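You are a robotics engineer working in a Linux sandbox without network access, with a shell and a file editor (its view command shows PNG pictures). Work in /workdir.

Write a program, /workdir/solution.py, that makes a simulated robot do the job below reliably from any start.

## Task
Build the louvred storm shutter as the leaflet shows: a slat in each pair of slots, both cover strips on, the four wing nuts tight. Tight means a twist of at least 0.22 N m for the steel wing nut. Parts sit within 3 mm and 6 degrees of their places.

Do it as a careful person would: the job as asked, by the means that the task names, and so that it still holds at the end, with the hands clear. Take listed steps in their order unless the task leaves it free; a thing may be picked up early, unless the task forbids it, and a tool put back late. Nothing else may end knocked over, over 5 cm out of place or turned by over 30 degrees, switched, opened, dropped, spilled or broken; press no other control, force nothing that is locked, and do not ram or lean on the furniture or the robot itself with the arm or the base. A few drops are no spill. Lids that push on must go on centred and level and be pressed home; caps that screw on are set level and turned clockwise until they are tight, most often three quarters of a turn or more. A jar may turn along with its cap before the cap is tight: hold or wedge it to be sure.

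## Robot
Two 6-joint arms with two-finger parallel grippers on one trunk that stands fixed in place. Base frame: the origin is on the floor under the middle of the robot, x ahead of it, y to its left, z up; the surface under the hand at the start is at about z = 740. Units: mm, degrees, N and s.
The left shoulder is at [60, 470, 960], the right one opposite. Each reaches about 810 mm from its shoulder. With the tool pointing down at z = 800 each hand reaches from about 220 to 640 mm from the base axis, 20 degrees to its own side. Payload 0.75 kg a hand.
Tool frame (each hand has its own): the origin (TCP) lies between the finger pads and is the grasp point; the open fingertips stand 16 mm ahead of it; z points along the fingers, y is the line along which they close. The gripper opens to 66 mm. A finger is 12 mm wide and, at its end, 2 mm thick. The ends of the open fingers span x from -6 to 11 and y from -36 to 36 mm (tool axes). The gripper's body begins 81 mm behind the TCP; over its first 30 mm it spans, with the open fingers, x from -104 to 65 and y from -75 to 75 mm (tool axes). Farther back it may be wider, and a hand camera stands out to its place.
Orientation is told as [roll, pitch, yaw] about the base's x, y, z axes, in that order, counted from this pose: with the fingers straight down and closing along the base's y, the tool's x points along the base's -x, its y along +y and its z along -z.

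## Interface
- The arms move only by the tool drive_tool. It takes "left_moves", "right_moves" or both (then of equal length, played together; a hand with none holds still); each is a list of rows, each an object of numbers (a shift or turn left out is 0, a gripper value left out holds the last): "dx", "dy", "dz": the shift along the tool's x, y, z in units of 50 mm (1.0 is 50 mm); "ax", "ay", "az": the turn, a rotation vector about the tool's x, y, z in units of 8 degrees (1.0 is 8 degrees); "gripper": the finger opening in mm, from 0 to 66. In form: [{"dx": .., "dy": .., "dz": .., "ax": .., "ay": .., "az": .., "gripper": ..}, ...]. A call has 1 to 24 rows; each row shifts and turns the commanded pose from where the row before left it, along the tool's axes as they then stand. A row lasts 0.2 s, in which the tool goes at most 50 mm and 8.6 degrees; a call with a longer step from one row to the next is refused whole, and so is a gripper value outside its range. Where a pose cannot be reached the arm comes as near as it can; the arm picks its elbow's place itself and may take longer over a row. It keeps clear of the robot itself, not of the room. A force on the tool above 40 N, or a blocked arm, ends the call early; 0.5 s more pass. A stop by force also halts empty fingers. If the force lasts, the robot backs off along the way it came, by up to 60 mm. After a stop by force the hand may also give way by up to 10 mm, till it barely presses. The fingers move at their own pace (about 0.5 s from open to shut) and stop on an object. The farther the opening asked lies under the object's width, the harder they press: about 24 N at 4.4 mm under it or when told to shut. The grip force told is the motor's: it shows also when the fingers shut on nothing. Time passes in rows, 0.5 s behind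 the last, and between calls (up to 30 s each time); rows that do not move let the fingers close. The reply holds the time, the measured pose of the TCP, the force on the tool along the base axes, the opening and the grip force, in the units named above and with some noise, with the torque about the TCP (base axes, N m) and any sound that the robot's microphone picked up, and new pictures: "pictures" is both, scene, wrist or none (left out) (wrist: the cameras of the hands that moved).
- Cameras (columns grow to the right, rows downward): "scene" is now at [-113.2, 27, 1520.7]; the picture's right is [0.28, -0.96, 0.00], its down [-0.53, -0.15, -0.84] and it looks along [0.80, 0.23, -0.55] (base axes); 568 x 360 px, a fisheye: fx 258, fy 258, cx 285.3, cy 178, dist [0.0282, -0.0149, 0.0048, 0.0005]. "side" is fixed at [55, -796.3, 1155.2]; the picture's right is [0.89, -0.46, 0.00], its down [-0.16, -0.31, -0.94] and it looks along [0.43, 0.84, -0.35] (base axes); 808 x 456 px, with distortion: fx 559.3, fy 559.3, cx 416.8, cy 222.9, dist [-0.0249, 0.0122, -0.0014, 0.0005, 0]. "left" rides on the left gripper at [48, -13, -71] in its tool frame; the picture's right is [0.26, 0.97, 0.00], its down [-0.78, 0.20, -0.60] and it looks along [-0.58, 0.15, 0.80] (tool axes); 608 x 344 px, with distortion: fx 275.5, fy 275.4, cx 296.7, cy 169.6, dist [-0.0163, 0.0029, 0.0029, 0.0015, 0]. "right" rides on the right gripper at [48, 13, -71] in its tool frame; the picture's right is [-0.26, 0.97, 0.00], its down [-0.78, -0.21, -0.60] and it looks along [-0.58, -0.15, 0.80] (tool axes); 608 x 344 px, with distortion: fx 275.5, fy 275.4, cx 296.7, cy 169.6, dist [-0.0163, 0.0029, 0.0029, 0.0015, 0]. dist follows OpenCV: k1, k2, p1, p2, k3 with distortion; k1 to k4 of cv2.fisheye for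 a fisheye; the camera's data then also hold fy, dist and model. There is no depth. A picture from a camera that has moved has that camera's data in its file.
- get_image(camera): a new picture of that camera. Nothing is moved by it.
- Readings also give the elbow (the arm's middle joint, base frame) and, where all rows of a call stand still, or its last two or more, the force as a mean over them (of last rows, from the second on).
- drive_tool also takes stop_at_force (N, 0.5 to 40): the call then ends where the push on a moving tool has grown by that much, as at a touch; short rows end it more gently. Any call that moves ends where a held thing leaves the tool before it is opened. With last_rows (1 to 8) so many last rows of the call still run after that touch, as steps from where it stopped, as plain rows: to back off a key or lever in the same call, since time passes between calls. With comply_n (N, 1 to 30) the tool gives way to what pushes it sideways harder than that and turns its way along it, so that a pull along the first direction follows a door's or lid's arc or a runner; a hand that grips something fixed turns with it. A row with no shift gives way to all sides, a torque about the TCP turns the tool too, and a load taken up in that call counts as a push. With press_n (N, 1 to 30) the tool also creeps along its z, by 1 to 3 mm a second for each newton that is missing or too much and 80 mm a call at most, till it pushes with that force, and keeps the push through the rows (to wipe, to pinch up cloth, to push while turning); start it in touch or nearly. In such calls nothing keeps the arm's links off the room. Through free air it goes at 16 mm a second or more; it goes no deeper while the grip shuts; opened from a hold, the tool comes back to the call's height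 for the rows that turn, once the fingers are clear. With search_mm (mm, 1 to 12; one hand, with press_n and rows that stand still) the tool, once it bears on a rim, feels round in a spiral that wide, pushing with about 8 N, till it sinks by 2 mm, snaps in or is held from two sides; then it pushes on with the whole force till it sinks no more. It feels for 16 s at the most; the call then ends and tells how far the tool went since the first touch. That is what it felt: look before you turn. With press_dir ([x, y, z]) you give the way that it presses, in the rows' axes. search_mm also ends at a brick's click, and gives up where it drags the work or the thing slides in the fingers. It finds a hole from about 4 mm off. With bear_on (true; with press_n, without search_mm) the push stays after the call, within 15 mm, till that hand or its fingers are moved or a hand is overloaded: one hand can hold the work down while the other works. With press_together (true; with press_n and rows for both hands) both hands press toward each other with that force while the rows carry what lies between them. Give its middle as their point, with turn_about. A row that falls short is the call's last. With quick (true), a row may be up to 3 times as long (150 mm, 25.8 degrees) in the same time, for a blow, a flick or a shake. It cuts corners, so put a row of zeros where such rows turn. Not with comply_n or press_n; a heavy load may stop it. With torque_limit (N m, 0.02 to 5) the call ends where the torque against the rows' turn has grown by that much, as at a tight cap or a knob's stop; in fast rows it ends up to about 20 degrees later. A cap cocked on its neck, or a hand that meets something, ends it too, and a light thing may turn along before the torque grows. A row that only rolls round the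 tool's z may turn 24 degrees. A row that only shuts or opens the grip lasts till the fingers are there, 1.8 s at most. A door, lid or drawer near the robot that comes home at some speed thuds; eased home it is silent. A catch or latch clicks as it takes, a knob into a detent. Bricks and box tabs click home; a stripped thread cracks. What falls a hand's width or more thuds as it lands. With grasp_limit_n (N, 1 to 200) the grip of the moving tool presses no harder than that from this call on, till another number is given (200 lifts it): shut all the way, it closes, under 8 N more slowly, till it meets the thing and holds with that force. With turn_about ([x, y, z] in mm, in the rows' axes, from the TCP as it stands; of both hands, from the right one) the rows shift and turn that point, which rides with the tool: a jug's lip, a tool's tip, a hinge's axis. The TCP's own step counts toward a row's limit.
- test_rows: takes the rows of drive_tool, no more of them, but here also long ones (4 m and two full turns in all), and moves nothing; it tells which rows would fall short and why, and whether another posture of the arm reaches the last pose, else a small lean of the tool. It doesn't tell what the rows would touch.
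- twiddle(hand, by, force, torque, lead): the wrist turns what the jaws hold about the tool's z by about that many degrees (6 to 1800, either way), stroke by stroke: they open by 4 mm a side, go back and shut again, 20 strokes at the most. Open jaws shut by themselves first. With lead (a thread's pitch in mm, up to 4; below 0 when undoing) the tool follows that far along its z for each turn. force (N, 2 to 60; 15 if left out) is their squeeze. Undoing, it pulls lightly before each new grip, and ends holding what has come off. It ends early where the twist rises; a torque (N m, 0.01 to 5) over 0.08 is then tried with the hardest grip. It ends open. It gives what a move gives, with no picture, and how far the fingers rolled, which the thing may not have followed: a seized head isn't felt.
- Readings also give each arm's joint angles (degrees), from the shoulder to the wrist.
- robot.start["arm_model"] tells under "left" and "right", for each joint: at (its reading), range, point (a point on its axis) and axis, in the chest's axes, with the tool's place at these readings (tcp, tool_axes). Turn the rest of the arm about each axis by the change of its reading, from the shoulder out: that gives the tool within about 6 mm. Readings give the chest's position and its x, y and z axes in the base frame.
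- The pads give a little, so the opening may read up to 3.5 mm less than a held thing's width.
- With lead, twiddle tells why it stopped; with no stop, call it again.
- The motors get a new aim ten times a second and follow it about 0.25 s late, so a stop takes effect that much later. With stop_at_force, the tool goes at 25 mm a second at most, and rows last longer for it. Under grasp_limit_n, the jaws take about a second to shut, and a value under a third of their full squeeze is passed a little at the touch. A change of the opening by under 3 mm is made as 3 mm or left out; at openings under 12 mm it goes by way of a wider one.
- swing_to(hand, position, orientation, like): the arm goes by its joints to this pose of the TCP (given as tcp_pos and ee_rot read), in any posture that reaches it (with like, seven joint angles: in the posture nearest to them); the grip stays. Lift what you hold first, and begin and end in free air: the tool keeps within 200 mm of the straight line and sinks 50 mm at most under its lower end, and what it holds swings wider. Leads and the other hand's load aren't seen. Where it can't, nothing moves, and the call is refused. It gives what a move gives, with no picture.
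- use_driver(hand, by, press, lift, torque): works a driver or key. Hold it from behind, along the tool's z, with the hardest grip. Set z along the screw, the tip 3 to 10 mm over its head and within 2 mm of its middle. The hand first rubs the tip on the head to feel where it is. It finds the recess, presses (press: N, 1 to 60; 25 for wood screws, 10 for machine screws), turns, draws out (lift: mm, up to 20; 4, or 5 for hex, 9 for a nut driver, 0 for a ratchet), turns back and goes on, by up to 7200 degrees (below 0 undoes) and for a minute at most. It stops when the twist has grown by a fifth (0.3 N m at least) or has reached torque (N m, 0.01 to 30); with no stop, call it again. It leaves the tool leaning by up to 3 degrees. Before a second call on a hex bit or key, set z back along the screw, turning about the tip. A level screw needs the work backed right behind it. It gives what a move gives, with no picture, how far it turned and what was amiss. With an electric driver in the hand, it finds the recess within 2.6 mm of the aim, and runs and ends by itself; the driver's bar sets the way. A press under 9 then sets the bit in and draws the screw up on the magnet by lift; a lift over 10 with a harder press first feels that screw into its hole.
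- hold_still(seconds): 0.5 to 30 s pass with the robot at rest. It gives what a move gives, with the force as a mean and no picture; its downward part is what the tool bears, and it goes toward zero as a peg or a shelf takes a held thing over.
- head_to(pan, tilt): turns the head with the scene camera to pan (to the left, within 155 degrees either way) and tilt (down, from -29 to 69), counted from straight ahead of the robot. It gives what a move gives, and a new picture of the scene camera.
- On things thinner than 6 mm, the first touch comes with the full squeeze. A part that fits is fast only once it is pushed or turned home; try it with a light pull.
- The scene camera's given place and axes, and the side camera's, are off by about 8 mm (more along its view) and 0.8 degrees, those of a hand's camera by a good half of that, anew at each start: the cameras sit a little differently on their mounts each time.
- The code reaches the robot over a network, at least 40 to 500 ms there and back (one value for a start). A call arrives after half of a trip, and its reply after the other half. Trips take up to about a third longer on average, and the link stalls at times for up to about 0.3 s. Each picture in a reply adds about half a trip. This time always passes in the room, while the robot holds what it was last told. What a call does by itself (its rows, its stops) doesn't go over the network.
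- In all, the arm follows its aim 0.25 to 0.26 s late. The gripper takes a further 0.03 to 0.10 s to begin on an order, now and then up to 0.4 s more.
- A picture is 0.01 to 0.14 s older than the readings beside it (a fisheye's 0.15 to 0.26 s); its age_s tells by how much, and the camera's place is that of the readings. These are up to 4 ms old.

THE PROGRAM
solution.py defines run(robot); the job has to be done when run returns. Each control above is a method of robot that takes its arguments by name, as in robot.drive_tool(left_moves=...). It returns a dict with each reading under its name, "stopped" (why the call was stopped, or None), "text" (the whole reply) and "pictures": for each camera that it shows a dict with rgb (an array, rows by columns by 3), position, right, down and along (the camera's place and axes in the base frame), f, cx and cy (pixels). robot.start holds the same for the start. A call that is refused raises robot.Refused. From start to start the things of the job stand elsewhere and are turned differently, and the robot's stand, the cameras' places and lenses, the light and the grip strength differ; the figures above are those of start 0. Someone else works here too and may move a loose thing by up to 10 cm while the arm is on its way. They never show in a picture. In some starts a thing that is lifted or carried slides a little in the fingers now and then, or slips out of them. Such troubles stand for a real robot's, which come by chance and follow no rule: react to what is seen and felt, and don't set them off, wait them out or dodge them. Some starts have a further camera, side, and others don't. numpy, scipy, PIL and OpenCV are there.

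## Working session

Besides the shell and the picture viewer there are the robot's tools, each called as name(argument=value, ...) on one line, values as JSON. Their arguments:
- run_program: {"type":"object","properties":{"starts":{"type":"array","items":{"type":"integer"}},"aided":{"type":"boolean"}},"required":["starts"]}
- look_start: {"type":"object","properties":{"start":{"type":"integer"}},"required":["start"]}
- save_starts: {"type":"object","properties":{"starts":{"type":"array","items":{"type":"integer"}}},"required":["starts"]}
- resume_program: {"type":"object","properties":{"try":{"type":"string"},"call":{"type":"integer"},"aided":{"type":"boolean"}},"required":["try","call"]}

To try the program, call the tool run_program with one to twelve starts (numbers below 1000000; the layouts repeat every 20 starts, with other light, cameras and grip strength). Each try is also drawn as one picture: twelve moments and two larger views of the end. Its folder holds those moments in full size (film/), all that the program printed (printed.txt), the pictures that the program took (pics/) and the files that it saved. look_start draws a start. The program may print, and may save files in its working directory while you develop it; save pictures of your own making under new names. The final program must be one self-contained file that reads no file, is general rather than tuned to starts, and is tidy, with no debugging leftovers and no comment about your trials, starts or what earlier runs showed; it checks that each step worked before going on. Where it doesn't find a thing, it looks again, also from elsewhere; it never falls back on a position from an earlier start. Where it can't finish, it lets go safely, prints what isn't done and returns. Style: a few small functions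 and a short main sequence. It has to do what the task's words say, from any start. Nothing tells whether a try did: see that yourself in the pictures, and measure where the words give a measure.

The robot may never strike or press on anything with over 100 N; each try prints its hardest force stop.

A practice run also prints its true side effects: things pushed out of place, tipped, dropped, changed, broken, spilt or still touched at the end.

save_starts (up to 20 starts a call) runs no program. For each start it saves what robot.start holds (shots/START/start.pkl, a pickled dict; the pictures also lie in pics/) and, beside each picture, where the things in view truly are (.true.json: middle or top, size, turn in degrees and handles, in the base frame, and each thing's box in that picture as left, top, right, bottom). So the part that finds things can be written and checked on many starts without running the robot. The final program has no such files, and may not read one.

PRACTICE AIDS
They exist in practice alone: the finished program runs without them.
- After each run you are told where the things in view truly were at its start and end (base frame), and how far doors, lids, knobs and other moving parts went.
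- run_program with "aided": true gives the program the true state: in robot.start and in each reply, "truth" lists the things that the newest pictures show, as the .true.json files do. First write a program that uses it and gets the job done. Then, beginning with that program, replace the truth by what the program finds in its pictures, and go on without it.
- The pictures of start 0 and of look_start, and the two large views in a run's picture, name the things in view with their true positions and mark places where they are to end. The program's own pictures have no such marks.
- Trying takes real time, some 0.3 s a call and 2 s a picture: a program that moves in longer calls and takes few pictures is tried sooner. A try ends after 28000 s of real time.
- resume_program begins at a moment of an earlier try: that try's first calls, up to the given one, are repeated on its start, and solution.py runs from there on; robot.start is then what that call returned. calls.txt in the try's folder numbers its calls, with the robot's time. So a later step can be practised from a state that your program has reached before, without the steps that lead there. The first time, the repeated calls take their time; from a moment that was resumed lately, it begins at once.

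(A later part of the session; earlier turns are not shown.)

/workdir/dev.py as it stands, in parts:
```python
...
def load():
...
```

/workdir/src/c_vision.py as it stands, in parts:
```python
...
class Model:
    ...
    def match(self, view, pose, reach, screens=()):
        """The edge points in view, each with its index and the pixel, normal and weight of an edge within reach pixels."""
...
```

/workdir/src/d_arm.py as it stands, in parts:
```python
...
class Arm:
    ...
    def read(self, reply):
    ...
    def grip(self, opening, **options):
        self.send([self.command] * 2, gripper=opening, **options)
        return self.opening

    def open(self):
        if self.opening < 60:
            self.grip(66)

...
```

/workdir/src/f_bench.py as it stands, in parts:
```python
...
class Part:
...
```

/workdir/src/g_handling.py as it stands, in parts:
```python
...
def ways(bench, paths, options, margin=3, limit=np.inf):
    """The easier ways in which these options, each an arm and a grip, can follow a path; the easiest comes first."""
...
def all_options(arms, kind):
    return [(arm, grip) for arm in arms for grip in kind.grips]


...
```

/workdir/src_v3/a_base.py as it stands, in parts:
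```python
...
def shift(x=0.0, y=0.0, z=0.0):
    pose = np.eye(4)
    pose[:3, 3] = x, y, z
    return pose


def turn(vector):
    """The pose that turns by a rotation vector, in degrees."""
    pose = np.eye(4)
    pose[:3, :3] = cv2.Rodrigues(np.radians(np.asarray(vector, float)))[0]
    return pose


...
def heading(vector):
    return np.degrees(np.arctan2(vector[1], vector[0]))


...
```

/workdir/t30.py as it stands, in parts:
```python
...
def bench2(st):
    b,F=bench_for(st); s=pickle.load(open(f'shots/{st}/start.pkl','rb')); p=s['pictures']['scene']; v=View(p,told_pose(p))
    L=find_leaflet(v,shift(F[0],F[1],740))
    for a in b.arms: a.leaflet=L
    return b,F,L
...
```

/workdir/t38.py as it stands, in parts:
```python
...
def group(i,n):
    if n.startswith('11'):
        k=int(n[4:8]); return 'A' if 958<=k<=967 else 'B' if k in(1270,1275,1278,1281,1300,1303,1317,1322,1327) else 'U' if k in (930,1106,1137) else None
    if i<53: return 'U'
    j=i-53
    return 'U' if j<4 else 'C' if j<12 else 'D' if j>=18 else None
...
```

```bash
cd /workdir; sed -n '125,215p' src_v3/h_steps.py; grep -n "pinch\|swing\|step\|arc\|FAILED\|on stud" runs/028_start2/log.txt | head -150
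```

```text
    carry(arm, start)
    raise Failed("the wing nut does not catch its thread")


def fork(arm, place, lean, roll, back=0):
    """The tool's pose with the fingers astride the nut at this place; it leans away from the shoulder."""
    bearing = heading((place - arm.base)[:2, 3])
    return shift(*place[:3, 3] + 12.5 * Z) @ turn(bearing * Z) @ turn(-lean * Y) @ DOWN @ turn(roll * Z) @ shift(z=-10.5 - back)


def fork_way(bench, place):
    """The arm that can roll its fingers round a nut with the least lean, and that lean."""
    for lean, arm in itertools.product(range(45), bench.arms):
        poses = [fork(arm, place, lean, roll, back) for roll in range(-160, 76, 47) for back in (0, 25)]
        if all(arm.slack(pose) > 3 and gap(apply(pose, BODY_POINTS), [arm.leaflet]) > 10 for pose in poses):
            return arm, lean
    raise Failed("no hand can turn the wing nut")


def find_on_stud(bench, nut):
    """Looks how high a nut sits on its stud, and how its wings stand."""
    arm, views = bench.nearer_arm(nut.pose), []
    for _ in range(3):
        views = [bench.view(arm, nut, views, 50)]
        bench.follow_frame(arm, views)
        fits = [NUT.fit(views, bench.frame @ nut.pose @ turn(yaw * Z), (0.7, 0.7, 3, 0.5, 0.5, 10), (8, 5, 3, 2.5), bench.screens(arm, nut))
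                for yaw in range(0, 180, 15)]
        fit = max(fits, key=lambda fit: fit.hits)
        seen = inv(bench.frame) @ fit.pose
        note("on stud", untwist(inv(nut.pose) @ seen), seen[2, 3], fit.hits, fit.share, fit.overall)
        sketch(views[0], [(NUT, fit.pose)])
        if fit.share > 0.6 and norm((seen - nut.pose)[:2, 3]) < 2.5:
            nut.pose = shift(*nut.pose[:2, 3], np.clip(seen[2, 3], STRIP_TOP, STUD_TOP)) @ turn(heading(seen[:2, 0]) * Z)
            return
    bench.built.remove(nut)
    raise Failed("the wing nut is not on its stud")


def stroke(arm, at, roll):
    """Sets the fingers astride the nut, rolls them on, and lifts them off; returns their roll then and the twist that they met."""
    arm.settle(at(roll, 25), 2)
    arm.line(at(roll), step=5)
    arm.settle(at(roll), 1.5, tries=4)
    e = untwist(inv(at(roll)) @ arm.pose)
    free = arm.follow([arm.joints_for(at(r)) for r in np.arange(roll + 8, 80, 8)], torque_limit=0.12)
    roll, torque = untwist(inv(at(0)) @ arm.pose)[5], 0
    note("stroke", e, free, roll, arm.torque, arm.force, arm.opening, untwist(inv(at(0)) @ arm.pose)[:3])
    while not free and roll < 110 and torque < TWIST:
        roll += 2
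        arm.follow([arm.joints_for(at(roll))])
        torque = 0.5 * (torque + arm.torque)
        note("  twist", roll, arm.q[5], arm.torque, arm.force, arm.opening, arm.grip_force, untwist(inv(at(0)) @ arm.pose)[:3])
    if not free:
        arm.grip(31)
    roll = max(roll - 52, -165)
    arm.line(at(roll), at(roll, 25))
    if not free:
        arm.grip(24)
    return roll, torque


def tighten(bench, nut):
    """Spins a nut down by its wings, half a turn to a stroke, until it resists with the twist that is wanted."""
    arm, lean = fork_way(bench, bench.frame @ nut.pose)
    roll = heading((bench.frame @ nut.pose - arm.base)[:2, 3]) - heading(nut.pose[:2, 0])
    note("fork", arm.name, lean, roll)
    arm.grip(24)
    arm.travel(fork(arm, bench.frame @ nut.pose, lean, wrap(roll + 70, 180) - 70, 25))
    for _ in range(17):
        at, roll = functools.partial(fork, arm, bench.frame @ nut.pose, lean), wrap(roll + 70, 180) - 70
        arm.follow([arm.joints_for(at(roll, 25))])
        roll, torque = stroke(arm, at, roll)
        nut.pose[2, 3] = max(STRIP_TOP, nut.pose[2, 3] - 0.625)
        if torque >= TWIST:
            return
    raise Failed("the wing nut does not get tight")


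def fit_nut(bench, stud):
    nut = next((part for part in bench.built if norm(part.pose[:2, 3] - stud) < 1), None) or start_nut(bench, stud)
    find_on_stud(bench, nut)
    tighten(bench, nut)
    find_on_stud(bench, nut)
    if nut.pose[2, 3] > STRIP_TOP + 2.5:
        raise Failed("the wing nut is not down on the strip")
19:[372] on stud [ 0.01 -0.   -0.04  0.44 -0.24 -0.07] 62.46 162 0.87 0.91
20:[372] arc left 16 [ 0.72 -0.05 -0.69]
21:[383] pinch [ 0.29 -0.3   0.06 -0.33  0.19  0.02] 15.2 0.02 [-3.5  3.4  0.8]
22:[384]   step 1 [-0.07 -0.16  0.49 -0.18  0.03 -0.5 ] 15.2 32.7 0.03 [ 2.1 -3.4 -0.8] [0.04, 0.02, 0.03]
23:[385]   swing 15 [-0.07  0.11 -0.15 -0.5  -0.1  -0.02] 15.2 33.0 0.04 [-2.7  1.5  0.6]
24:[391] pinch [ 0.68  0.23 -0.12 -0.04  0.16 -0.26] 33.5 0.0 [-2.1  2.6  1.3]
25:[392]   step 1 [ 0.59  0.11 -0.06 -0.19  0.23 -0.44] 33.5 33.0 0.08 [ 2.9 -2.3 -0.3] [0.0, -0.02, 0.08]
26:[393]   swing 15 [-1.24 -0.35  1.02 -0.32 -0.42 -0.22] 32.2 28.2 0.03 [ 0.  -1.9 -0.4]
27:[397] pinch [-0.08 -0.19  0.21  0.24 -0.05  0.01] 15.5 -0.04 [-1.5  0.   1.7]
28:[398]   step 1 [-0.05 -0.33  0.32 -0.08 -0.18 -0.3 ] 15.5 33.0 0.07 [ 4.2 -4.7 -1.1] [0.07, 0.02, 0.07]
29:[399]   swing 15 [-0.5   0.01 -0.   -0.41 -0.11 -0.23] 15.5 33.2 0.04 [-3.2  1.5  0.7]
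30:[403] pinch [-1.   -0.29 -0.07  0.01 -0.54  0.02] 15.5 -0.03 [ 1.6 -2.   2.5]
31:[404]   step 1 [-1.15 -0.17 -0.09 -0.25 -0.26 -0.36] 15.5 32.9 0.02 [ 3.9 -3.7  0.4] [0.13, -0.01, 0.02]
32:[405]   swing 15 [-1.78  0.29 -0.14 -0.37 -0.31 -0.08] 15.2 32.5 0.03 [-4.6  1.1  2.3]
33:[409] pinch [-0.33 -0.46  0.67 -0.04 -0.23  0.22] 33.5 -0.04 [-2.1  0.   4.6]
34:[410]   step 1 [-0.31 -0.35  0.44 -0.06  0.03 -0.02] 33.5 32.5 0.06 [ 5.3 -5.2 -1.1] [0.1, -0.07, 0.06]
35:[411]   swing 15 [-0.53 -0.31  0.43 -0.16  0.08  0.2 ] 33.2 32.1 0.04 [-1.5  0.8 -0.2]
36:[415] pinch [-0.38  0.13  0.42 -0.03 -0.14 -0.32] 15.5 0.04 [-1.2 -1.3  3.6]
37:[416]   step 1 [-0.69 -0.02  0.55 -0.09  0.13 -0.16] 15.5 33.3 0.11 [ 4.9 -4.9 -1.8] [0.04, 0.04, 0.11]
38:[417]   swing 15 [-0.43  0.01  0.06 -0.37 -0.11 -0.08] 15.2 33.4 0.02 [-2.1 -0.6 -0.1]
39:[421] pinch [-0.2  -0.61  0.52  0.01 -0.04 -0.12] 15.5 -0.02 [-0.4  0.8  3.5]
40:[422]   step 1 [-0.39 -0.6   0.43 -0.3  -0.26 -0.22] 15.5 32.6 0.06 [ 4.8 -4.6  0.2] [0.06, 0.0, 0.06]
41:[423]   swing 15 [-0.83 -0.05  0.32 -0.17  0.08 -0.01] 15.2 32.9 0.05 [-3.   1.9  1.6]
42:[427] pinch [ 0.31 -0.64  0.45 -0.14 -0.03 -0.25] 33.8 -0.01 [-4.9  1.1  3.8]
43:[428]   step 1 [ 0.34 -0.57  0.19  0.02 -0.18 -0.3 ] 33.8 32.7 0.05 [ 5.2 -3.4 -0.3] [0.02, -0.02, 0.05]
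44:[429]   swing 15 [-0.6  -0.89  0.54 -0.36 -0.01 -0.09] 33.2 31.9 0.01 [-2.8 -0.4 -0.2]
45:[435] pinch [ 1.13 -0.23 -1.03 -0.01  0.17  0.14] 15.5 0.06 [-2.1  1.7  1. ]
46:[436]   step 1 [ 0.86 -0.23 -0.8   0.02  0.02 -0.31] 15.5 33.1 0.09 [ 2.  -3.3 -0.9] [0.08, 0.03, 0.09]
47:[437]   swing 15 [ 0.11 -0.22 -0.45 -0.44  0.3  -0.09] 15.2 33.2 0.08 [-4.   1.7  0.2]
48:[441] pinch [-0.58 -0.35  0.17  0.14 -0.25 -0.25] 15.5 -0.05 [-0.6 -0.3  0.4]
49:[442]   step 1 [-0.76 -0.53  0.33 -0.03  0.03 -0.09] 15.5 32.7 0.06 [ 5.9 -3.7 -1.2] [0.04, 0.04, 0.06]
50:[443]   swing 15 [-1.42 -0.44 -0.06 -0.27  0.09 -0.01] 15.2 33.2 0.05 [-3.8  1.3  1.4]
51:[448] pinch [ 0.58  0.44 -0.72 -0.18  0.47 -0.33] 34.0 -0.04 [ 2.3 -1.9 -0.3]
52:[449]   step 1 [ 0.64  0.38 -0.59  0.09  0.22 -0.17] 34.0 33.0 0.06 [ 6.8 -5.4 -0.4] [0.14, 0.06, 0.06]
53:[450]   swing 15 [ 0.07 -0.86 -0.38 -0.66  0.01  0.11] 33.8 32.2 0.07 [ 0.2 -2.2  0.2]
54:[456] pinch [-1.37  0.15  0.85  0.11 -0.04  0.16] 15.2 0.0 [-1.3  1.9  2.3]
55:[457]   step 1 [-0.82 -0.05  0.24  0.06 -0.28 -0.16] 15.2 33.1 0.05 [ 8.1 -6.7 -1.7] [0.06, -0.11, 0.05]
56:[458]   swing 15 [-1.83 -0.82  0.25 -0.64 -0.4  -0.44] 15.2 32.9 0.04 [ 1.8 -2.3  0.2]
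57:[462] pinch [ 0.12 -0.06  0.28  0.28 -0.16 -0.13] 15.5 -0.03 [-1.9 -0.4  3.7]
58:[463]   step 1 [ 0.11 -0.03  0.15 -0.09 -0.29 -0.57] 15.5 32.9 0.06 [ 3.8 -4.2 -0.9] [0.08, 0.03, 0.06]
59:[464]   swing 15 [-0.4  -0.8  -0.01 -0.23 -0.33 -0.23] 15.2 32.5 0.07 [-2.1  0.9  0.6]
60:[468] pinch [ 0.66  0.   -0.26  0.07  0.25 -0.27] 34.0 -0.01 [-3.9  1.1  2.3]
61:[469]   step 1 [ 0.02 -0.42  0.54 -0.05 -0.18 -0.36] 34.0 33.6 0.12 [ 2.  -2.6 -0.3] [0.03, 0.06, 0.12]
62:[470]   swing 15 [-0.56 -0.77  0.33 -0.36 -0.21  0.12] 33.5 33.0 0.03 [-2.8  1.1 -0.2]
63:[473] pinch [ 0.83  0.23 -0.26 -0.12  0.06 -0.33] 15.5 0.02 [-4.5  5.5  2.1]
64:[474]   step 1 [ 0.36 -0.12  0.2  -0.26  0.04 -0.3 ] 15.5 33.7 0.07 [ 4.7 -3.2 -1.6] [0.04, -0.05, 0.07]
65:[475]   swing 15 [-0.32 -0.09  0.11 -0.43 -0.01 -0.16] 15.2 33.1 0.04 [-3.6  0.6 -0.1]
66:[479] pinch [-1.42 -0.2   0.33  0.16 -0.36 -0.32] 15.2 -0.06 [-1.7  1.  -0.3]
67:[480]   step 1 [-1.46 -0.15  0.35 -0.04 -0.48 -0.42] 15.2 33.1 0.08 [ 4.8 -5.6 -2. ] [0.08, 0.06, 0.08]
68:[481]   swing 15 [-1.19 -0.42  0.15 -0.38 -0.01 -0.01] 15.2 32.9 0.06 [-4.1  2.1  1.9]
69:[485] pinch [-0.32  0.47  0.75  0.17 -0.16 -0.33] 34.0 0.03 [ 4.  -3.8  0.1]
70:[486]   step 1 [-0.27  0.47  0.67  0.01 -0.3  -0.57] 34.0 33.3 0.06 [ 5.  -5.1  0.4] [0.08, 0.03, 0.06]
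71:[487]   swing 15 [-0.95 -0.99  0.67 -0.78 -0.28  0.12] 33.8 32.3 0.08 [ 0.8 -2.2  0.2]
72:[491] pinch [ 0.62  0.4  -0.35 -0.06  0.26 -0.2 ] 15.2 0.03 [-4.5  4.4  1.1]
73:[492]   step 1 [ 0.33  0.04 -0.07 -0.14 -0.28 -0.43] 15.2 32.6 0.05 [ 3.2 -3.9 -1. ] [0.08, 0.02, 0.05]
74:[493]   swing 15 [-0.28 -0.14 -0.22 -0.51 -0.2  -0.02] 15.2 33.0 0.03 [-3.1  0.1  1.1]
75:[497] pinch [ 0.31  0.14 -0.18  0.06  0.15 -0.26] 15.5 -0.01 [-2.7  1.7  1.5]
76:[498]   step 1 [ 0.17  0.02 -0.22  0.04 -0.19 -0.37] 15.2 33.1 0.08 [ 5.5 -4.8 -1.4] [0.05, -0.07, 0.08]
77:[499]   swing 15 [-0.53  0.08  0.04 -0.42 -0.01  0.06] 15.2 33.0 0.01 [-2.8  0.8  1.7]
78:[503] pinch [-0.7  -0.38  0.17  0.07 -0.14 -0.05] 34.2 0.03 [-3.7  1.4  2.1]
79:[504]   step 1 [-0.69 -0.26  0.13 -0.07 -0.38 -0.36] 34.2 33.3 0.1 [ 4.4 -4.4 -1.4] [0.04, -0.03, 0.1]
80:[505]   swing 15 [-0.31 -0.36  0.37 -0.44 -0.21  0.05] 34.0 33.1 0.03 [-3.4  0.7  0.8]
81:[509] pinch [-0.36  0.28  0.4  -0.09  0.07 -0.12] 15.2 0.07 [-2.3  0.4  2.2]
82:[510]   step 1 [-0.42  0.22  0.41 -0.06 -0.17 -0.09] 15.2 32.8 0.07 [ 6.  -4.6 -1.7] [0.02, -0.07, 0.07]
83:[511]   swing 15 [-0.26 -0.03  0.05 -0.47 -0.11 -0.09] 15.2 33.1 0.04 [-3.2  1.4  0.7]
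84:[515] pinch [-0.69 -0.36  0.59  0.07 -0.14 -0.05] 15.2 0.01 [-2.  -0.9  3.4]
85:[516]   step 1 [-0.61 -0.27  0.33 -0.11 -0.27 -0.22] 15.2 32.7 0.07 [ 5.3 -5.1 -1.2] [0.05, -0.01, 0.07]
86:[517]   swing 15 [-0.52 -0.6   0.18 -0.46 -0.1   0.12] 15.2 32.8 0.07 [-3.2  1.8  1.4]
87:[521] pinch [-0.05  0.02  0.35  0.04 -0.14  0.01] 34.2 0.06 [-2.6  1.3  2.3]
88:[522]   step 1 [-0.1  -0.11  0.51 -0.06 -0.17 -0.09] 34.2 32.7 0.03 [ 4.1 -5.3 -0.6] [0.04, -0.04, 0.03]
89:[523]   swing 15 [-0.61 -0.2   0.21 -0.25 -0.22  0.34] 34.0 32.7 0.03 [-2.2 -0.4 -0.3]
90:[527] pinch [ 0.33  0.39 -0.31 -0.12 -0.13  0.15] 15.2 -0.04 [-4.6  4.4  1.5]
91:[528]   step 1 [-0.07  0.24  0.03 -0.   -0.08 -0.23] 15.2 33.0 0.07 [ 3.5 -3.8 -1. ] [0.15, 0.0, 0.07]
92:[529]   swing 15 [-0.39  0.24 -0.01 -0.18 -0.03 -0.01] 15.0 33.3 0.04 [-3.   0.9  0.4]
93:[535] pinch [ 0.33  0.19 -0.01 -0.14 -0.12  0.22] 15.2 0.0 [-2.1  2.2  2.2]
94:[536]   step 1 [ 0.35  0.19  0.02 -0.    0.03  0.04] 15.2 32.6 0.02 [ 2.7 -4.  -1.9] [0.01, 0.11, 0.02]
95:[537]   swing 15 [-0.31 -0.16 -0.24 -0.22 -0.22  0.27] 15.2 32.9 -0.02 [-2.9  1.6 -1.2]
96:[543] pinch [-0.79  0.3  -0.43 -0.18 -0.13 -0.19] 34.5 -0.01 [ 3.3 -2.4  0.3]
97:[544]   step 1 [-0.75  0.25 -0.38 -0.19 -0.07 -0.23] 34.5 32.5 0.05 [ 3.7 -3.7  0.2] [0.02, -0.04, 0.05]
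98:[545]   swing 15 [-0.66  0.23  0.33 -0.42  0.1   0.34] 34.5 32.5 0.06 [-5.3  2.6  1.4]
99:[548] pinch [-0.39  0.18 -0.85 -0.14 -0.13 -0.05] 15.0 0.0 [-5.6  6.5  0.9]
100:[549]   step 1 [-0.77 -0.18 -0.47 -0.34 -0.05 -0.09] 15.0 33.5 0.01 [ 0.6 -2.  -0.2] [0.07, 0.0, 0.01]
101:[550]   swing 15 [-1.5  -0.24 -0.66 -0.48 -0.   -0.01] 14.5 33.4 0.03 [-3.8  0.8  1.2]
102:[553] pinch [-1.86 -1.03 -0.58 -0.15 -0.52 -0.04] 14.5 -0.08 [-2.4  2.4  0.4]
103:[554]   step 1 [-2.25 -1.12 -0.27  0.   -0.27  0.06] 14.2 33.2 0.03 [ 4.3 -3.7 -0.1] [0.13, 0.0, 0.03]
104:[555]   swing 15 [-3.56 -0.73 -0.65 -0.05 -0.33  0.15] 13.5 32.9 0.05 [-3.3  1.4  1.5]
105:[560] pinch [ 0.74 -0.32 -0.64  0.19 -0.15  0.07] 33.5 -0.03 [ 5.4 -2.2 -0.8]
106:[561]   step 1 [-0.94 -0.39  1.5   0.22 -0.49 -0.09] 31.0 32.7 0.06 [10.7 -8.3  0.1] [0.09, 0.06, 0.06]
107:[562]   swing 15 [-17.21  -3.41  -2.45  -0.87  -2.07   0.78] 2.5 31.5 0.01 [ 5.7 -7.5  0.6]
108:[565] pinch [ 0.41 -0.88 -0.82 -0.08 -0.03 -0.19] 15.2 0.03 [-1.8  1.5  1.1]
109:[566]   step 1 [ 0.15 -1.02 -0.56 -0.35  0.15 -0.29] 15.2 33.1 0.09 [ 0.6 -2.8  0.4] [0.06, 0.01, 0.09]
110:[567]   swing 15 [-0.56 -0.25 -0.36 -0.38  0.09 -0.02] 15.0 32.8 0.07 [-4.8  2.4  1.1]
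111:[570] pinch [ 0.56 -0.3  -0.36 -0.39  0.09 -0.12] 34.8 -0.03 [-5.6  6.1  1.2]
112:[571]   step 1 [-0.2  -0.6   0.17 -0.05  0.13 -0.3 ] 34.8 32.6 0.06 [ 1.3 -2.1  0. ] [0.08, 0.02, 0.06]
113:[572]   swing 15 [-0.56 -0.91  0.6  -0.14 -0.02  0.13] 34.0 33.0 0.03 [-3.1  0.3 -0.5]
114:[576] pinch [-0.33  0.28  0.17  0.24  0.14 -0.2 ] 14.8 0.06 [-3.5  1.4  3.1]
115:[577]   step 1 [-0.75 -0.03  0.45  0.11 -0.29 -0.29] 14.8 29.8 0.07 [ 5.3 -5.8 -2. ] [-0.04, -0.03, 0.07]
116:[578]   swing 15 [-1.08 -0.65  0.06 -0.53 -0.1   0.05] 14.2 28.1 0.06 [-0.6 -0.5  1.2]
117:[581] pinch [ 0.57 -0.39 -0.25 -0.13 -0.33 -0.12] 15.2 0.06 [-0.4  0.6  1.6]
118:[582]   step 1 [ 0.45 -0.41 -0.31 -0.25 -0.26 -0.16] 15.2 32.9 0.1 [ 2.9 -4.2 -1.6] [0.04, 0.04, 0.1]
119:[583]   swing 15 [-0.74 -0.22 -0.43 -0.61 -0.2  -0.02] 14.8 33.4 0.05 [-3.1  1.4 -0.1]
120:[586] pinch [-0.61 -0.16 -0.17 -0.17 -0.32  0.02] 34.8 -0.05 [-1.9  2.3  0.7]
121:[587]   step 1 [-0.67 -0.19 -0.16 -0.2  -0.36 -0.02] 34.5 32.6 0.08 [ 5.5 -5.8 -2.6] [0.03, -0.04, 0.08]
122:[588]   swing 15 [-0.57 -0.47  0.37 -0.47 -0.1   0.41] 34.5 32.5 0.04 [-3.7  0.9  0.9]
123:[591] pinch [-1.71 -0.82 -0.18 -0.04 -0.44 -0.31] 14.0 0.07 [1.2 0.5 1.1]
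124:[592]   step 1 [-1.55 -0.77 -0.27  0.01 -0.69 -0.35] 14.0 33.3 0.06 [ 5.7 -4.6 -1.7] [0.01, -0.1, 0.06]
125:[593]   swing 15 [-2.46 -1.36 -0.19 -0.16 -0.32  0.13] 13.5 32.9 0.06 [-3.5  1.1  0.5]
126:[596] pinch [ 0.07 -0.37 -0.13 -0.41 -0.   -0.04] 15.0 0.01 [-5.7  5.4  2.1]
127:[597]   step 1 [-0.29 -0.85  0.16 -0.2  -0.16  0.05] 14.8 32.9 0.08 [ 6.2 -4.4 -2.5] [0.11, -0.05, 0.08]
128:[598]   swing 15 [-1.43 -0.87 -0.06 -0.24 -0.01  0.13] 14.0 32.0 0.02 [-3.5  0.7  0.8]
129:[601] pinch [-0.19 -0.19 -0.6  -0.23 -0.33 -0.12] 34.8 -0.03 [-3.7  3.4  1.8]
130:[602]   step 1 [-0.59 -0.18  0.91 -0.17 -0.47 -0.36] 33.8 29.4 0.04 [ 6.  -6.1 -2.8] [-0.03, 0.04, 0.04]
132:[603]   swing 15 [-2.63 -0.76  0.45 -1.   -0.16 -0.02] 13.5 32.8 0.04 [ 0.2 -2.2 -1.1]
133:[607] pinch [ 0.28 -0.24  0.26  0.21  0.15 -0.13] 34.5 -0.05 [-0.8 -0.1  2.7]
134:[608]   step 1 [-0.24 -0.27  0.68 -0.16 -0.27 -0.36] 34.0 31.3 0.08 [ 6.1 -6.3 -2. ] [-0.05, 0.03, 0.08]
136:[609]   swing 15 [-1.53 -0.99  1.05 -0.45 -0.5   0.06] 13.8 33.0 0.09 [ 0.6 -0.6  1. ]
137:[613] pinch [-0.33 -0.17  0.78  0.13 -0.05 -0.19] 34.0 -0.03 [-1.5 -0.8  2.8]
138:[614]   step 1 [-0.7  -0.18  1.09  0.21 -0.29 -0.02] 33.5 29.7 0.12 [ 9.  -6.5 -1.7] [0.08, 0.09, 0.12]
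140:[615]   swing 15 [-4.75 -0.83  1.25 -0.74 -0.79 -0.21] 12.0 33.1 -0.1 [0.8 0.  2.7]
141:[618] pinch [ 1.64 -0.78 -1.48 -0.36  0.09  0.01] 15.0 -0.01 [-7.3  5.9  4. ]
142:[619]   step 1 [ 1.54 -0.83 -1.43 -0.38 -0.15 -0.1 ] 15.0 33.0 0.05 [ 1.9 -2.7 -0.4] [0.05, 0.05, 0.05]
143:[620]   swing 15 [ 0.1  -0.07 -0.94 -0.08  0.27 -0.23] 15.0 33.0 0.06 [-6.4  2.9  2.1]
144:[624] pinch [-0.28  0.01  0.87  0.2  -0.36 -0.19] 34.5 -0.06 [ 0.6 -1.7  0.9]
145:[625]   step 1 [-0.23 -0.05  0.8  -0.06 -0.28 -0.36] 34.5 33.0 0.07 [ 6.4 -5.8 -2.2] [-0.11, -0.13, 0.07]
146:[626]   swing 15 [-1.51 -1.1   1.51 -0.47 -0.1   0.2 ] 33.8 33.5 0.06 [-1.  -1.3 -0.1]
147:[630] pinch [ 0.11  0.32  0.19 -0.03 -0.14 -0.33] 14.8 0.01 [-1.9  2.   0.2]
148:[631]   step 1 [ 0.08  0.09  0.22 -0.3  -0.36 -0.29] 14.5 28.9 0.07 [ 5.  -4.3 -0.7] [-0.01, 0.02, 0.07]
149:[632]   swing 15 [-0.65 -0.88  0.3  -0.43 -0.31 -0.23] 14.2 27.8 0.06 [-2.6  1.9  1.6]
150:[636] pinch [ 0.78 -0.38 -0.51  0.02  0.07  0.08] 15.0 -0.02 [-3.8  3.   1.6]
151:[637]   step 1 [ 0.73 -0.46 -0.32 -0.24 -0.16 -0.16] 15.0 32.8 0.07 [ 0.2 -2.2  0.8] [0.05, 0.1, 0.07]
152:[638]   swing 15 [-3.29 -0.51  0.63 -0.69 -0.28 -0.01] 12.8 33.0 -0.02 [ 1.9 -2.3 -0.2]
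153:[642] pinch [ 0.71 -0.61 -0.43 -0.01  0.17 -0.06] 15.0 0.04 [-6.   5.3  5.5]
154:[643]   step 1 [ 0.72 -0.52 -0.62 -0.15  0.04 -0.1 ] 15.0 33.0 0.09 [ 1.9 -2.8 -1. ] [0.09, 0.03, 0.09]
155:[644]   swing 15 [-3.33 -0.41  0.65 -0.6  -0.39 -0.01] 12.8 28.5 0.02 [ 1.  -2.2  0.9]
156:[648] pinch [ 0.58 -0.38 -0.02  0.01  0.17  0.15] 15.0 0.01 [-5.3  3.4  2. ]
157:[649]   step 1 [ 0.58 -0.44 -0.05 -0.11 -0.07  0.04] 15.0 33.0 0.11 [ 2.4 -2.8  1.4] [0.15, 0.07, 0.11]
158:[650]   swing 15 [-3.48 -0.88  0.95 -0.61 -0.49 -0.01] 12.5 32.9 0.03 [-0.5 -2.5  0.7]
159:[653] pinch [ 1.14 -0.41 -0.72 -0.1   0.07 -0.13] 15.0 0.01 [-3.8  2.1  1.9]
160:[654]   step 1 [ 1.1  -0.36 -0.71 -0.27  0.04 -0.3 ] 15.0 32.7 0.02 [ 0.1 -1.5  0.6] [-0.03, -0.01, 0.02]
161:[655]   swing 15 [-3.36 -0.57  0.51 -0.51 -0.5  -0.  ] 12.8 26.8 0.0 [ 0.  -2.1 -0.2]
162:[659] pinch [ 0.3  -0.38 -0.16 -0.01  0.17 -0.05] 15.0 0.03 [-4.5  1.5  5.5]
163:[660]   step 1 [ 0.16 -0.43 -0.32 -0.15 -0.06 -0.09] 15.0 32.7 0.04 [ 2.3 -2.5  0.6] [0.1, 0.06, 0.04]
164:[661]   swing 15 [-3.51 -0.54  0.85 -0.66 -0.39  0.13] 12.5 28.1 0.04 [ 0.5 -1.7  0.3]
165:[665] pinch [ 0.24 -0.28 -0.5  -0.12  0.07 -0.05] 15.0 0.0 [ 0.7 -1.   0.5]
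166:[666]   step 1 [ 0.26 -0.36 -0.27 -0.24  0.04 -0.09] 15.0 33.4 0.07 [ 1.4 -2.2  1.1] [0.15, 0.05, 0.07]
167:[667]   swing 15 [-3.62 -0.92  0.51 -0.53 -0.3  -0.15] 12.5 32.6 0.03 [ 1.3 -2.6 -0.3]
168:[671] pinch [ 0.81 -0.73 -0.35 -0.23  0.18 -0.26] 15.0 0.06 [-4.2  2.5  3.7]
169:[672]   step 1 [ 0.79 -0.72 -0.39 -0.25  0.04 -0.09] 15.0 32.8 0.09 [ 0.3 -1.5  0. ] [-0.04, -0.02, 0.09]
170:[673]   swing 15 [-3.13 -0.77  0.61 -0.65 -0.29  0.13] 12.5 32.9 -0.04 [ 1.5 -2.6 -0.6]
171:[677] pinch [-0.31 -0.52  0.52 -0.14 -0.02  0.02] 14.8 -0.06 [-2.6  0.3  0.5]
```

View /workdir/start0/pics/000_scene.png

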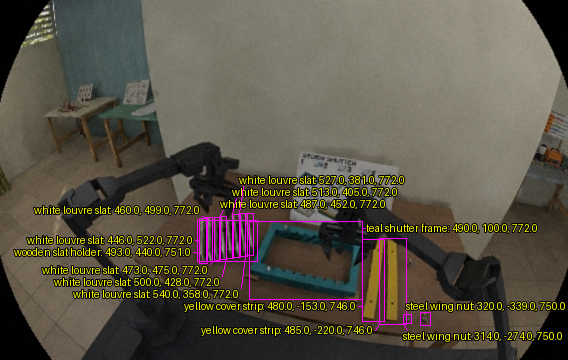

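```bash
cd /workdir; export OMP_NUM_THREADS=1 OPENBLAS_NUM_THREADS=1; ls runs/024_start1 | grep -v "^sk" | head -30; cat > t43.py <<'E'
import dev,glob,re,pickle,sys
c=dev.load(); from core import *
for d in sorted(glob.glob('runs/024_start*')):
    log=open(d+'/log.txt').read().split('\n')
    calls=[int(re.match(r'\[(\d+)\]',l).group(1)) for l in log if 'on stud' in l and 'FAILED' not in l]
    out={}
    for n in calls:
        for f in glob.glob(f'{d}/sk{n:04d}_*.pkl'):
            try: lens,pose,Ps,b=pickle.load(open(f,'rb'))
            except Exception as e: print(e); continue
            P=inv(b.frame)@Ps[0]
            out.setdefault((int(np.sign(P[0,3])),int(np.sign(P[1,3]))),[]).append((round(P[2,3],1),round(heading(P[:2,0])%180)))
    print(d)
    for k,v in out.items(): print('  ',k,v,'diff',(v[0][1]-v[-1][1])%180)
E
python t43.py
```

```text
calls.txt
film
film.png
log.txt
nut0.pkl
nut1.pkl
nut2.pkl
nut3.pkl
pics
printed.txt
slat0.pkl
slat1.pkl
slat2.pkl
slat3.pkl
slat4.pkl
slat5.pkl
slat6.pkl
slat7.pkl
solution.py
strip0.pkl
strip1.pkl
surveyed.pkl
trace.txt
runs/024_start0
runs/024_start1
   (1, 1) [(np.float64(62.7), 136), (np.float64(55.6), 138)] diff 178
   (1, -1) [(np.float64(61.8), 53), (np.float64(55.3), 58)] diff 175
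   (-1, 1) [(np.float64(61.5), 141), (np.float64(55.1), 147)] diff 174
   (-1, -1) [(np.float64(63.0), 9), (np.float64(57.1), 1)] diff 8
runs/024_start10
runs/024_start11
   (1, 1) [(np.float64(63.1), 20), (np.float64(62.2), 116), (np.float64(60.6), 23), (np.float64(62.0), 164), (np.float64(62.2), 56), (np.float64(60.2), 7)] diff 13
runs/024_start2
   (1, 1) [(np.float64(64.3), 129), (np.float64(64.1), 143), (np.float64(57.1), 86), (np.float64(56.7), 120), (np.float64(58.1), 106), (np.float64(58.9), 106), (np.float64(59.2), 106)] diff 23
runs/024_start3
   (1, 1) [(np.float64(62.8), 140), (np.float64(56.4), 147)] diff 173
   (1, -1) [(np.float64(63.7), 51), (np.float64(53.6), 55)] diff 176
   (-1, 1) [(np.float64(62.5), 50), (np.float64(53.9), 58)] diff 172
   (-1, -1) [(np.float64(62.2), 98), (np.float64(55.8), 107)] diff 171
runs/024_start4
runs/024_start5
   (1, 1) [(np.float64(62.8), 29), (np.float64(54.6), 8)] diff 21
   (1, -1) [(np.float64(62.5), 61), (np.float64(54.9), 66)] diff 175
   (-1, 1) [(np.float64(64.1), 21), (np.float64(55.9), 27)] diff 174
   (-1, -1) [(np.float64(60.0), 141), (np.float64(56.2), 146)] diff 175
runs/024_start6
   (1, 1) [(np.float64(62.6), 35), (np.float64(62.1), 103), (np.float64(58.5), 18), (np.float64(59.6), 18), (np.float64(57.4), 85), (np.float64(56.5), 32), (np.float64(55.5), 178)] diff 37
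   (1, -1) [(np.float64(64.0), 52), (np.float64(55.7), 56)] diff 176
   (-1, 1) [(np.float64(62.9), 2), (np.float64(54.4), 9)] diff 173
   (-1, -1) [(np.float64(62.2), 9), (np.float64(56.1), 16)] diff 173
runs/024_start7
   (1, 1) [(np.float64(60.6), 119), (np.float64(57.6), 119)] diff 0
   (1, -1) [(np.float64(64.9), 61), (np.float64(54.3), 65)] diff 176
   (-1, 1) [(np.float64(60.5), 91), (np.float64(55.7), 96)] diff 175
   (-1, -1) [(np.float64(59.5), 91), (np.float64(58.0), 94), (np.float64(55.3), 101), (np.float64(57.7), 94), (np.float64(57.8), 88), (np.float64(60.2), 87), (np.float64(61.0), 82), (np.float64(62.2), 54), (np.float64(59.7), 82), (np.float64(58.6), 76), (np.float64(60.2), 77), (np.float64(57.9), 58), (np.float64(59.7), 71), (np.float64(58.4), 71), (np.float64(58.2), 69)] diff 22
runs/024_start8
   (1, 1) [(np.float64(63.1), 30), (np.float64(56.0), 37)] diff 173
   (1, -1) [(np.float64(63.6), 62), (np.float64(56.5), 69)] diff 173
   (-1, 1) [(np.float64(63.9), 21), (np.float64(56.3), 28)] diff 173
   (-1, -1) [(np.float64(61.9), 161), (np.float64(56.2), 166)] diff 175
runs/024_start9
```

```bash
cd /workdir; grep -n "twist\|stroke" runs/024_start3/log.txt | sed -n '10,34p' | cut -c1-170; cat runs/024_start3/printed.txt | head; ls runs/024_start3/*.txt runs/024_start3/*.json 2>/dev/null
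```

```text
215:[949] stroke [-0.9  -0.1  -0.86  0.08  0.1  -0.4 ] True 73.14 0.03 [-0.2 -0.6  0. ] 24.1 [ 1.8  -1.24 -1.01]
216:[959] stroke [ 1.07  0.3  -2.39  0.08  0.2  -0.21] True 72.84 0.07 [-3.   1.5 -0.8] 23.7 [-0.7  -2.31 -2.08]
217:[965] stroke [-0.23 -0.97  0.91  0.15 -0.1  -0.41] True 72.54 0.05 [-3.5  2.1 -0.8] 23.7 [ 0.83 -1.48  1.83]
218:[973] stroke [ 0.98 -0.4  -0.45  0.08  0.41 -0.31] True 71.85 0.07 [ 2.  -1.7  1.5] 24.1 [-0.83 -2.13 -0.85]
219:[977] stroke [-0.75  0.71 -0.68 -0.28 -0.61 -0.2 ] True 75.25 0.06 [-0.7 -1.3 -0.8] 23.7 [ 0.97 -1.45  1.5 ]
221:[981] stroke [ 0.9  -0.85 -0.46  0.34  0.34 -0.4 ] False 34.43 0.07 [-1.5  1.2  0.7] 24.4 [-0.54 -1.84 -0.33]
222:[982]   twist 36.43 31.83 0.16 [ 0.2 -1.9  3.6] 24.4 2.5 [-0.62 -1.77 -0.13]
223:[983]   twist 38.43 33.86 0.2 [-2.3 -1.1  4. ] 24.4 2.8 [-0.67 -1.85 -0.03]
224:[984]   twist 40.43 35.8 0.22 [-3.8  0.3  0.2] 24.4 2.9 [-0.67 -1.86 -0.12]
225:[985]   twist 42.43 37.65 0.29 [ 3.7 -4.1 -1.5] 24.4 2.9 [-0.44 -1.87 -0.02]
226:[986]   twist 44.43 39.66 0.3 [ 3.6 -4.4  4.2] 24.4 3.8 [-0.31 -1.84  0.08]
227:[987]   twist 46.43 41.53 0.34 [-1.8 -0.7  3.7] 24.4 3.3 [-0.36 -1.92 -0.02]
228:[988]   twist 48.43 43.93 0.36 [-4.7  1.   0.7] 24.4 2.6 [-0.36 -1.92 -0.02]
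229:[989]   twist 50.43 45.64 0.39 [-4.2  1.1  0.9] 24.4 2.7 [-0.27 -1.97 -0.01]
230:[990]   twist 52.43 47.36 0.43 [ 0.1 -1.8  1.9] 24.4 3.0 [-0.22 -1.89  0.08]
231:[991]   twist 54.43 49.45 0.52 [-4.2  1.5  0.6] 24.4 3.4 [-0.19 -2.02 -0.  ]
249:[1044] stroke [ 0.19 -0.29 -1.24  0.19 -0.31 -0.14] True 76.82 0.07 [-1.5 -0.1  3.9] 24.8 [ 3.27 -1.04  0.28]
250:[1051] stroke [ 0.01  0.75 -0.38 -0.01  0.28 -0.06] True 76.53 0.08 [-0.7 -0.7  1.6] 24.1 [-0.65 -3.41 -4.69]
251:[1059] stroke [-0.53 -0.11 -0.74 -0.02 -0.13  0.1 ] True 76.31 0.11 [ 2.3 -1.   4.3] 24.1 [-1.15 -3.87 -5.23]
252:[1065] stroke [ 0.06 -0.26 -0.96 -0.02  0.16 -0.17] True 75.98 0.07 [-3.6 -4.5  1.1] 24.1 [-1.2  -4.05 -5.53]
253:[1074] stroke [ 0.1  -0.12 -0.69  0.02  0.05 -0.13] True 75.75 0.02 [3.6 4.7 2. ] 23.3 [-5.68 -0.13 -9.1 ]
254:[1085] stroke [  5.36  -0.63 -11.55   0.27   0.74   0.09] True 75.59 0.02 [-2.  -0.9 -0.3] 23.7 [ 0.02 -2.05 -4.82]
255:[1094] stroke [-0.8  -1.01 -0.53  0.03 -0.25  0.07] True 75.72 0.06 [1.8 0.1 0.5] 23.7 [-1.81 -4.77 -4.92]
256:[1100] stroke [-0.49  0.53 -0.88 -0.21 -0.13  0.24] True 76.0 0.04 [-0.9 -1.7  0.7] 23.7 [-1.51 -4.72 -5.98]
257:[1105] stroke [ 0.62  0.19 -1.23 -0.09  0.16 -0.04] True 75.72 0.09 [3.  0.5 1.9] 23.7 [-1.31 -4.69 -5.55]
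done
runs/024_start3/calls.txt
runs/024_start3/log.txt
runs/024_start3/printed.txt
runs/024_start3/trace.txt
```

```bash
cd /workdir; export OMP_NUM_THREADS=1 OPENBLAS_NUM_THREADS=1; sed -i "s#runs/024_start\*#runs/02[5-8]_start*#" t43.py; python t43.py; grep -n "STOP\|on stud\|FAILED\|pull" runs/028_start2/log.txt | cut -c1-200 | head -40; sed -n '125,146p' runs/028_start2/log.txt | grep STOP; grep "^\[6[67][0-9]\]" runs/028_start2/trace.txt | cut -c1-220
```

```text
runs/025_start2
   (1, 1) [(np.float64(63.5), 129), (np.float64(63.2), 20), (np.float64(63.4), 18), (np.float64(62.7), 12)] diff 117
runs/026_start2
runs/027_start2
   (1, 1) [(np.float64(62.5), 129)] diff 0
runs/028_start2
   (1, 1) [(np.float64(62.5), 130), (np.float64(61.0), 124), (np.float64(62.0), 131), (np.float64(61.8), 131), (np.float64(60.1), 127), (np.float64(55.9), 120), (np.float64(55.1), 120), (np.float64(55.2), 123)] diff 7
16:[360] pull 0.13 62.75
19:[372] on stud [ 0.01 -0.   -0.04  0.44 -0.24 -0.07] 62.46 162 0.87 0.91
131:[603] STOP drive_tool stopped in row 7 (left hand): the held thing left the tool; the commanded pose is now the measured one
135:[609] STOP drive_tool stopped in row 7 (left hand): the held thing left the tool; the commanded pose is now the measured one
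139:[615] STOP drive_tool stopped in row 7 (left hand): the held thing left the tool; the commanded pose is now the measured one
234:[802] FAILED fit_nut (108, 120) the wing nut does not get tight
236:[873] on stud [ -0.61   0.72  -1.51  -0.14   0.63 173.99] 60.96 105 0.53 0.62
238:[877] on stud [-0.68 -0.23 -0.41  0.02 -0.28  1.06] 62.05 101 0.57 0.57
240:[881] on stud [-0.43 -0.04 -0.66 -0.17 -0.11  0.89] 61.8 98 0.47 0.55
241:[881] FAILED fit_nut (108, 120) the wing nut is not on its stud
256:[1015] pull 2.35 64.24
259:[1028] on stud [ 0.24  0.68 -2.42 -0.24  0.23 -3.42] 60.08 128 0.7 0.72
471:[1475] FAILED fit_nut (108, 120) the wing nut does not get tight
473:[1546] on stud [ -0.     0.1   -4.19  -0.17  -0.2  173.32] 55.89 160 0.85 0.89
607:[1839] STOP drive_tool stopped in row 2 (left hand): the held thing left the tool; the commanded pose is now the measured one
657:[1932] STOP drive_tool stopped in row 1 (left hand): the held thing left the tool; the commanded pose is now the measured one
687:[1988] FAILED fit_nut (108, 120) the wing nut does not get tight
689:[2063] on stud [ 0.01  0.02 -0.74  0.35 -0.16  0.4 ] 55.15 164 0.84 0.91
901:[2472] FAILED fit_nut (108, 120) the wing nut does not get tight
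903:[2544] on stud [ 0.4   0.09 -0.06 -0.42  0.02  2.48] 55.24 166 0.89 0.92
1115:[2958] FAILED fit_nut (108, 120) the wing nut does not get tight
[603] STOP drive_tool stopped in row 7 (left hand): the held thing left the tool; the commanded pose is now the measured one
[609] STOP drive_tool stopped in row 7 (left hand): the held thing left the tool; the commanded pose is now the measured one
[615] STOP drive_tool stopped in row 7 (left hand): the held thing left the tool; the commanded pose is now the measured one
[660] l n1 gNone q[-41.33 64.97 40.61 39.68 39.57 -58.14] e[-0.44 0.88 -0.46 0.44 0.31 -0.59] p[107.4 120.1 74.7] low57 F[ 2.3 -2.5 0.6] M[0.1, 0.06, 0.04] o15.0
[661] l n7 gNone q[-28.37 66.7 36.87 -36.02 42.39 53.34] e[-0.67 -0.92 0.36 0.48 -1.05 -0.61] p[108.9 117.9 76.5] low59 F[ 0.5 -1.7 0.3] M[-0.02, -0.07, 0.04] o12.5
[662] l n2 g54 q[-27.8 67.21 36.14 -35.99 43.68 53.56] e[-0.1 -0.41 -0.37 0.52 0.24 -0.39] p[110. 123.1 73.6] low56 F[ 0. -0.2 0.8] M[0.03, 0.03, -0.03] o54.2
[663] l n9 gNone q[-42.2 67.3 35.81 40.35 44.27 -60.69] e[ 0.16 -0.77 0.17 -0.5 -0.01 0.63] p[106.3 118.4 74.5] low57 F[-3.7 2.8 1.4] M[-0.05, 0.0, -0.04] o54.2
[664] l n1 gNone q[-42.03 67.3 35.85 40.61 44.32 -61.12] e[-0.34 0.91 -0.55 -0.24 0.04 0.2 ] p[107.7 120.6 74.6] low57 F[ 2.7 -1.8 -0.1] M[-0.08, -0.01, 0.02] o54.2
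[665] l n2 g0 q[-42.1 67.26 35.89 40.66 44.39 -61.13] e[-0.4 0.87 -0.51 -0.15 0.1 0.2 ] p[107.2 120.2 74.8] low58 F[ 0.7 -1. 0.5] M[0.02, -0.1, 0.0] o15.0
[666] l n1 gNone q[-41.34 65.07 40.36 39.53 39.82 -57.97] e[-0.44 0.98 -0.7 0.28 0.56 -0.42] p[107.3 120.2 74.6] low57 F[ 1.4 -2.2 1.1] M[0.15, 0.05, 0.07] o15.0
[667] l n7 gNone q[-28.37 66.68 36.81 -35.96 42.61 52.98] e[-0.67 -0.94 0.3 0.55 -0.83 -0.97] p[108.5 117.8 76.8] low60 F[ 1.3 -2.6 -0.3] M[0.01, -0.07, 0.03] o12.5
[668] l n2 g54 q[-28.05 67.11 36.45 -36.05 43.77 53.36] e[-0.35 -0.51 -0.06 0.46 0.33 -0.59] p[107.1 120.7 72.6] low55 F[-5.6 2.1 0.1] M[-0.05, -0.03, 0.03] o54.2
[669] l n9 gNone q[-42.08 67.13 36.22 40.31 43.84 -60.69] e[ 0.28 -0.94 0.59 -0.54 -0.44 0.62] p[106.7 118.9 74.2] low57 F[-3.6 3.7 1.9] M[-0.07, -0.02, -0.01] o54.2
[670] l n1 gNone q[-42.1 67.15 36.23 40.87 44.05 -61.45] e[-0.02 -0.92 0.6 0.02 -0.24 -0.14] p[107.1 120.1 74.4] low57 F[-3.9 3.6 2.2] M[-0.05, 0.03, 0.01] o54.2
[671] l n2 g0 q[-42.17 67.5 35.45 40.53 44.73 -61.2 ] e[-0.08 -0.57 -0.18 -0.41 0.48 0.3 ] p[106.9 119.8 74.3] low57 F[-4.2 2.5 3.7] M[0.02, 0.17, 0.06] o15.0
[672] l n1 gNone q[-41.39 65.04 40.49 39.63 39.78 -58.13] e[-0.5 0.95 -0.57 0.39 0.52 -0.58] p[106.8 119.9 74.3] low57 F[ 0.3 -1.5 0. ] M[-0.04, -0.02, 0.09] o15.0
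[673] l n7 gNone q[-28.38 66.57 37.12 -35.97 42.36 53.35] e[-0.68 -1.06 0.61 0.53 -1.08 -0.6 ] p[108.5 118.2 76.4] low59 F[ 1.5 -2.6 -0.6] M[-0.03, -0.08, -0.04] o12.5
[674] l n2 g54 q[-28.07 67.12 36.66 -36.2 43.62 53.47] e[-0.37 -0.5 0.14 0.31 0.18 -0.48] p[106.7 120.7 71.5] low54 F[-4.9 2.6 0.4] M[-0.01, -0.03, 0.05] o53.5
[675] l n9 gNone q[-42.17 67.05 36.3 40.33 44.09 -60.63] e[ 0.18 -1.02 0.66 -0.52 -0.2 0.69] p[105.8 118.8 74.4] low57 F[-3.5 4.5 2.1] M[-0.06, 0.05, -0.01] o53.5
[676] l n1 gNone q[-42.18 67.45 35.6 40.75 44.44 -61. ] e[-0.48 -0.62 -0.03 -0.1 0.34 0.31] p[107.1 119.3 74.5] low57 F[-3.2 3.9 1.5] M[-0.01, -0.02, 0.02] o53.5
[677] l n2 g0 q[-42.07 67.71 35.07 40.55 44.62 -60.8 ] e[-0.38 -0.47 -0.36 -0.33 0.52 0.47] p[108.3 119.9 74.5] low57 F[-2.6 0.3 0.5] M[0.03, 0.1, -0.06] o14.8
[678] l n1 gNone q[-41.22 64.98 40.65 39.58 39.2 -57.88] e[-0.33 0.89 -0.41 0.34 -0.07 -0.33] p[108.2 120.1 74.6] low57 F[ 6.5 -5.3 -3. ] M[0.07, -0.04, 0.07] o14.5
[679] l n7 gNone q[-28.4 66.37 37.5 -36.34 42.09 53.4 ] e[-0.7 -1.25 0.99 0.17 -1.35 -0.55] p[108.2 117.8 77. ] low60 F[ 1.8 -2.9 -0.4] M[-0.02, -0.17, 0.07] o12.5
```

```bash
cd /workdir; export OMP_NUM_THREADS=1 OPENBLAS_NUM_THREADS=1; cat t34.py; cat t30.py | head -30; cat > t44.py <<'E'
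import sys,dev
c=dev.load(); from core import *
from t30 import bench2
for st in map(int,sys.argv[1:]):
    b=bench2(st); b.loose=[]
    b.built=[Part(STRIP,shift(x,0,FRAME_TOP)@turn(90*Z)) for x in (108,-108)]+[Part(SLAT,shift(0,s,23.3)@turn(45*X)) for s in SLOTS]
    for stud in STUDS[:2]:
        out={}
        for yaw in range(0,180,10):
            nut=Part(NUT,shift(*stud,STRIP_TOP)@turn(yaw*Z))
            opts=[(a,g) for a,g in all_options(b.arms,NUT) if g.hold is g.pose or np.allclose(g.hold,g.pose)]
            w=next(ways(b,[Path([nut.pose],0,nut)],opts,1.5),None)
            out[yaw]='--' if w is None else f'{w.arm.name[0]}{w.grip.cost:.0f}'
        print(st,stud,' '.join(f'{v:>3}' for v in out.values()))
E
python t44.py 2 19 0 6 11
```

```text
from t30 import *
dev.LOG[0]=None
for st in map(int,sys.argv[1:]):
    b,F,L=bench2(st); b.loose=[]; t=time.time()
    b.built=[Part(SLAT,shift(0,s,23.3)@turn(45*X)) for s in SLOTS]+[Part(STRIP,shift(x,0,FRAME_TOP)@turn(90*Z)) for x in (108,-108)]
    for s in STUDS[:2]:
        n=Part(NUT,shift(*s,62.5)); b.built.append(n)
        arm,arc=arc_for(b,n)
        print('   ',st,F[:2],arm.name,len(arc),arc[0][:3,2],'slack',np.round([min(arm.slack(shift(z=z)@p) for p in arc) for z in (0,30)],1),f'{time.time()-t:.0f}s',flush=True)
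from t22 import *
dev.LOG[0]=open('/dev/null','w')
def bench2(st):
    b,F=bench_for(st); s=pickle.load(open(f'shots/{st}/start.pkl','rb')); p=s['pictures']['scene']; v=View(p,told_pose(p))
    L=find_leaflet(v,shift(F[0],F[1],740))
    for a in b.arms: a.leaflet=L
    return b,F,L
if __name__=='__main__':
  for st in map(int,sys.argv[1:]):
    b,F,L=bench2(st); out=[]
    b.loose=[p for p in b.loose if p.kind is NUT]
    for p in b.loose:
        w=next(ways(b,[approach(p)],all_options(b.arms,NUT)),None)
        sl=max(min(a.slack(P@g.pose) for P in approach(p).poses) for a,g in all_options(b.arms,NUT))
        out.append(f"({p.pose[0,3]+F[0]:.0f},{p.pose[1,3]+F[1]:.0f},{heading(p.pose[:2,0]):.0f}) "+(f'{w.arm.name[0]}{w.cost:.0f}' if w else f'NOPICK slack {sl:.0f}'))
    print(st,F[:2],L is not BEHIND_THE_FRAME,untwist(L[0])[[0,1,5]].round(),' '.join(out),flush=True)Traceback (most recent call last):
  File "/workdir/t44.py", line 5, in <module>
    b=bench2(st); b.loose=[]
                  ^^^^^^^
AttributeError: 'tuple' object has no attribute 'loose' and no __dict__ for setting new attributes
```

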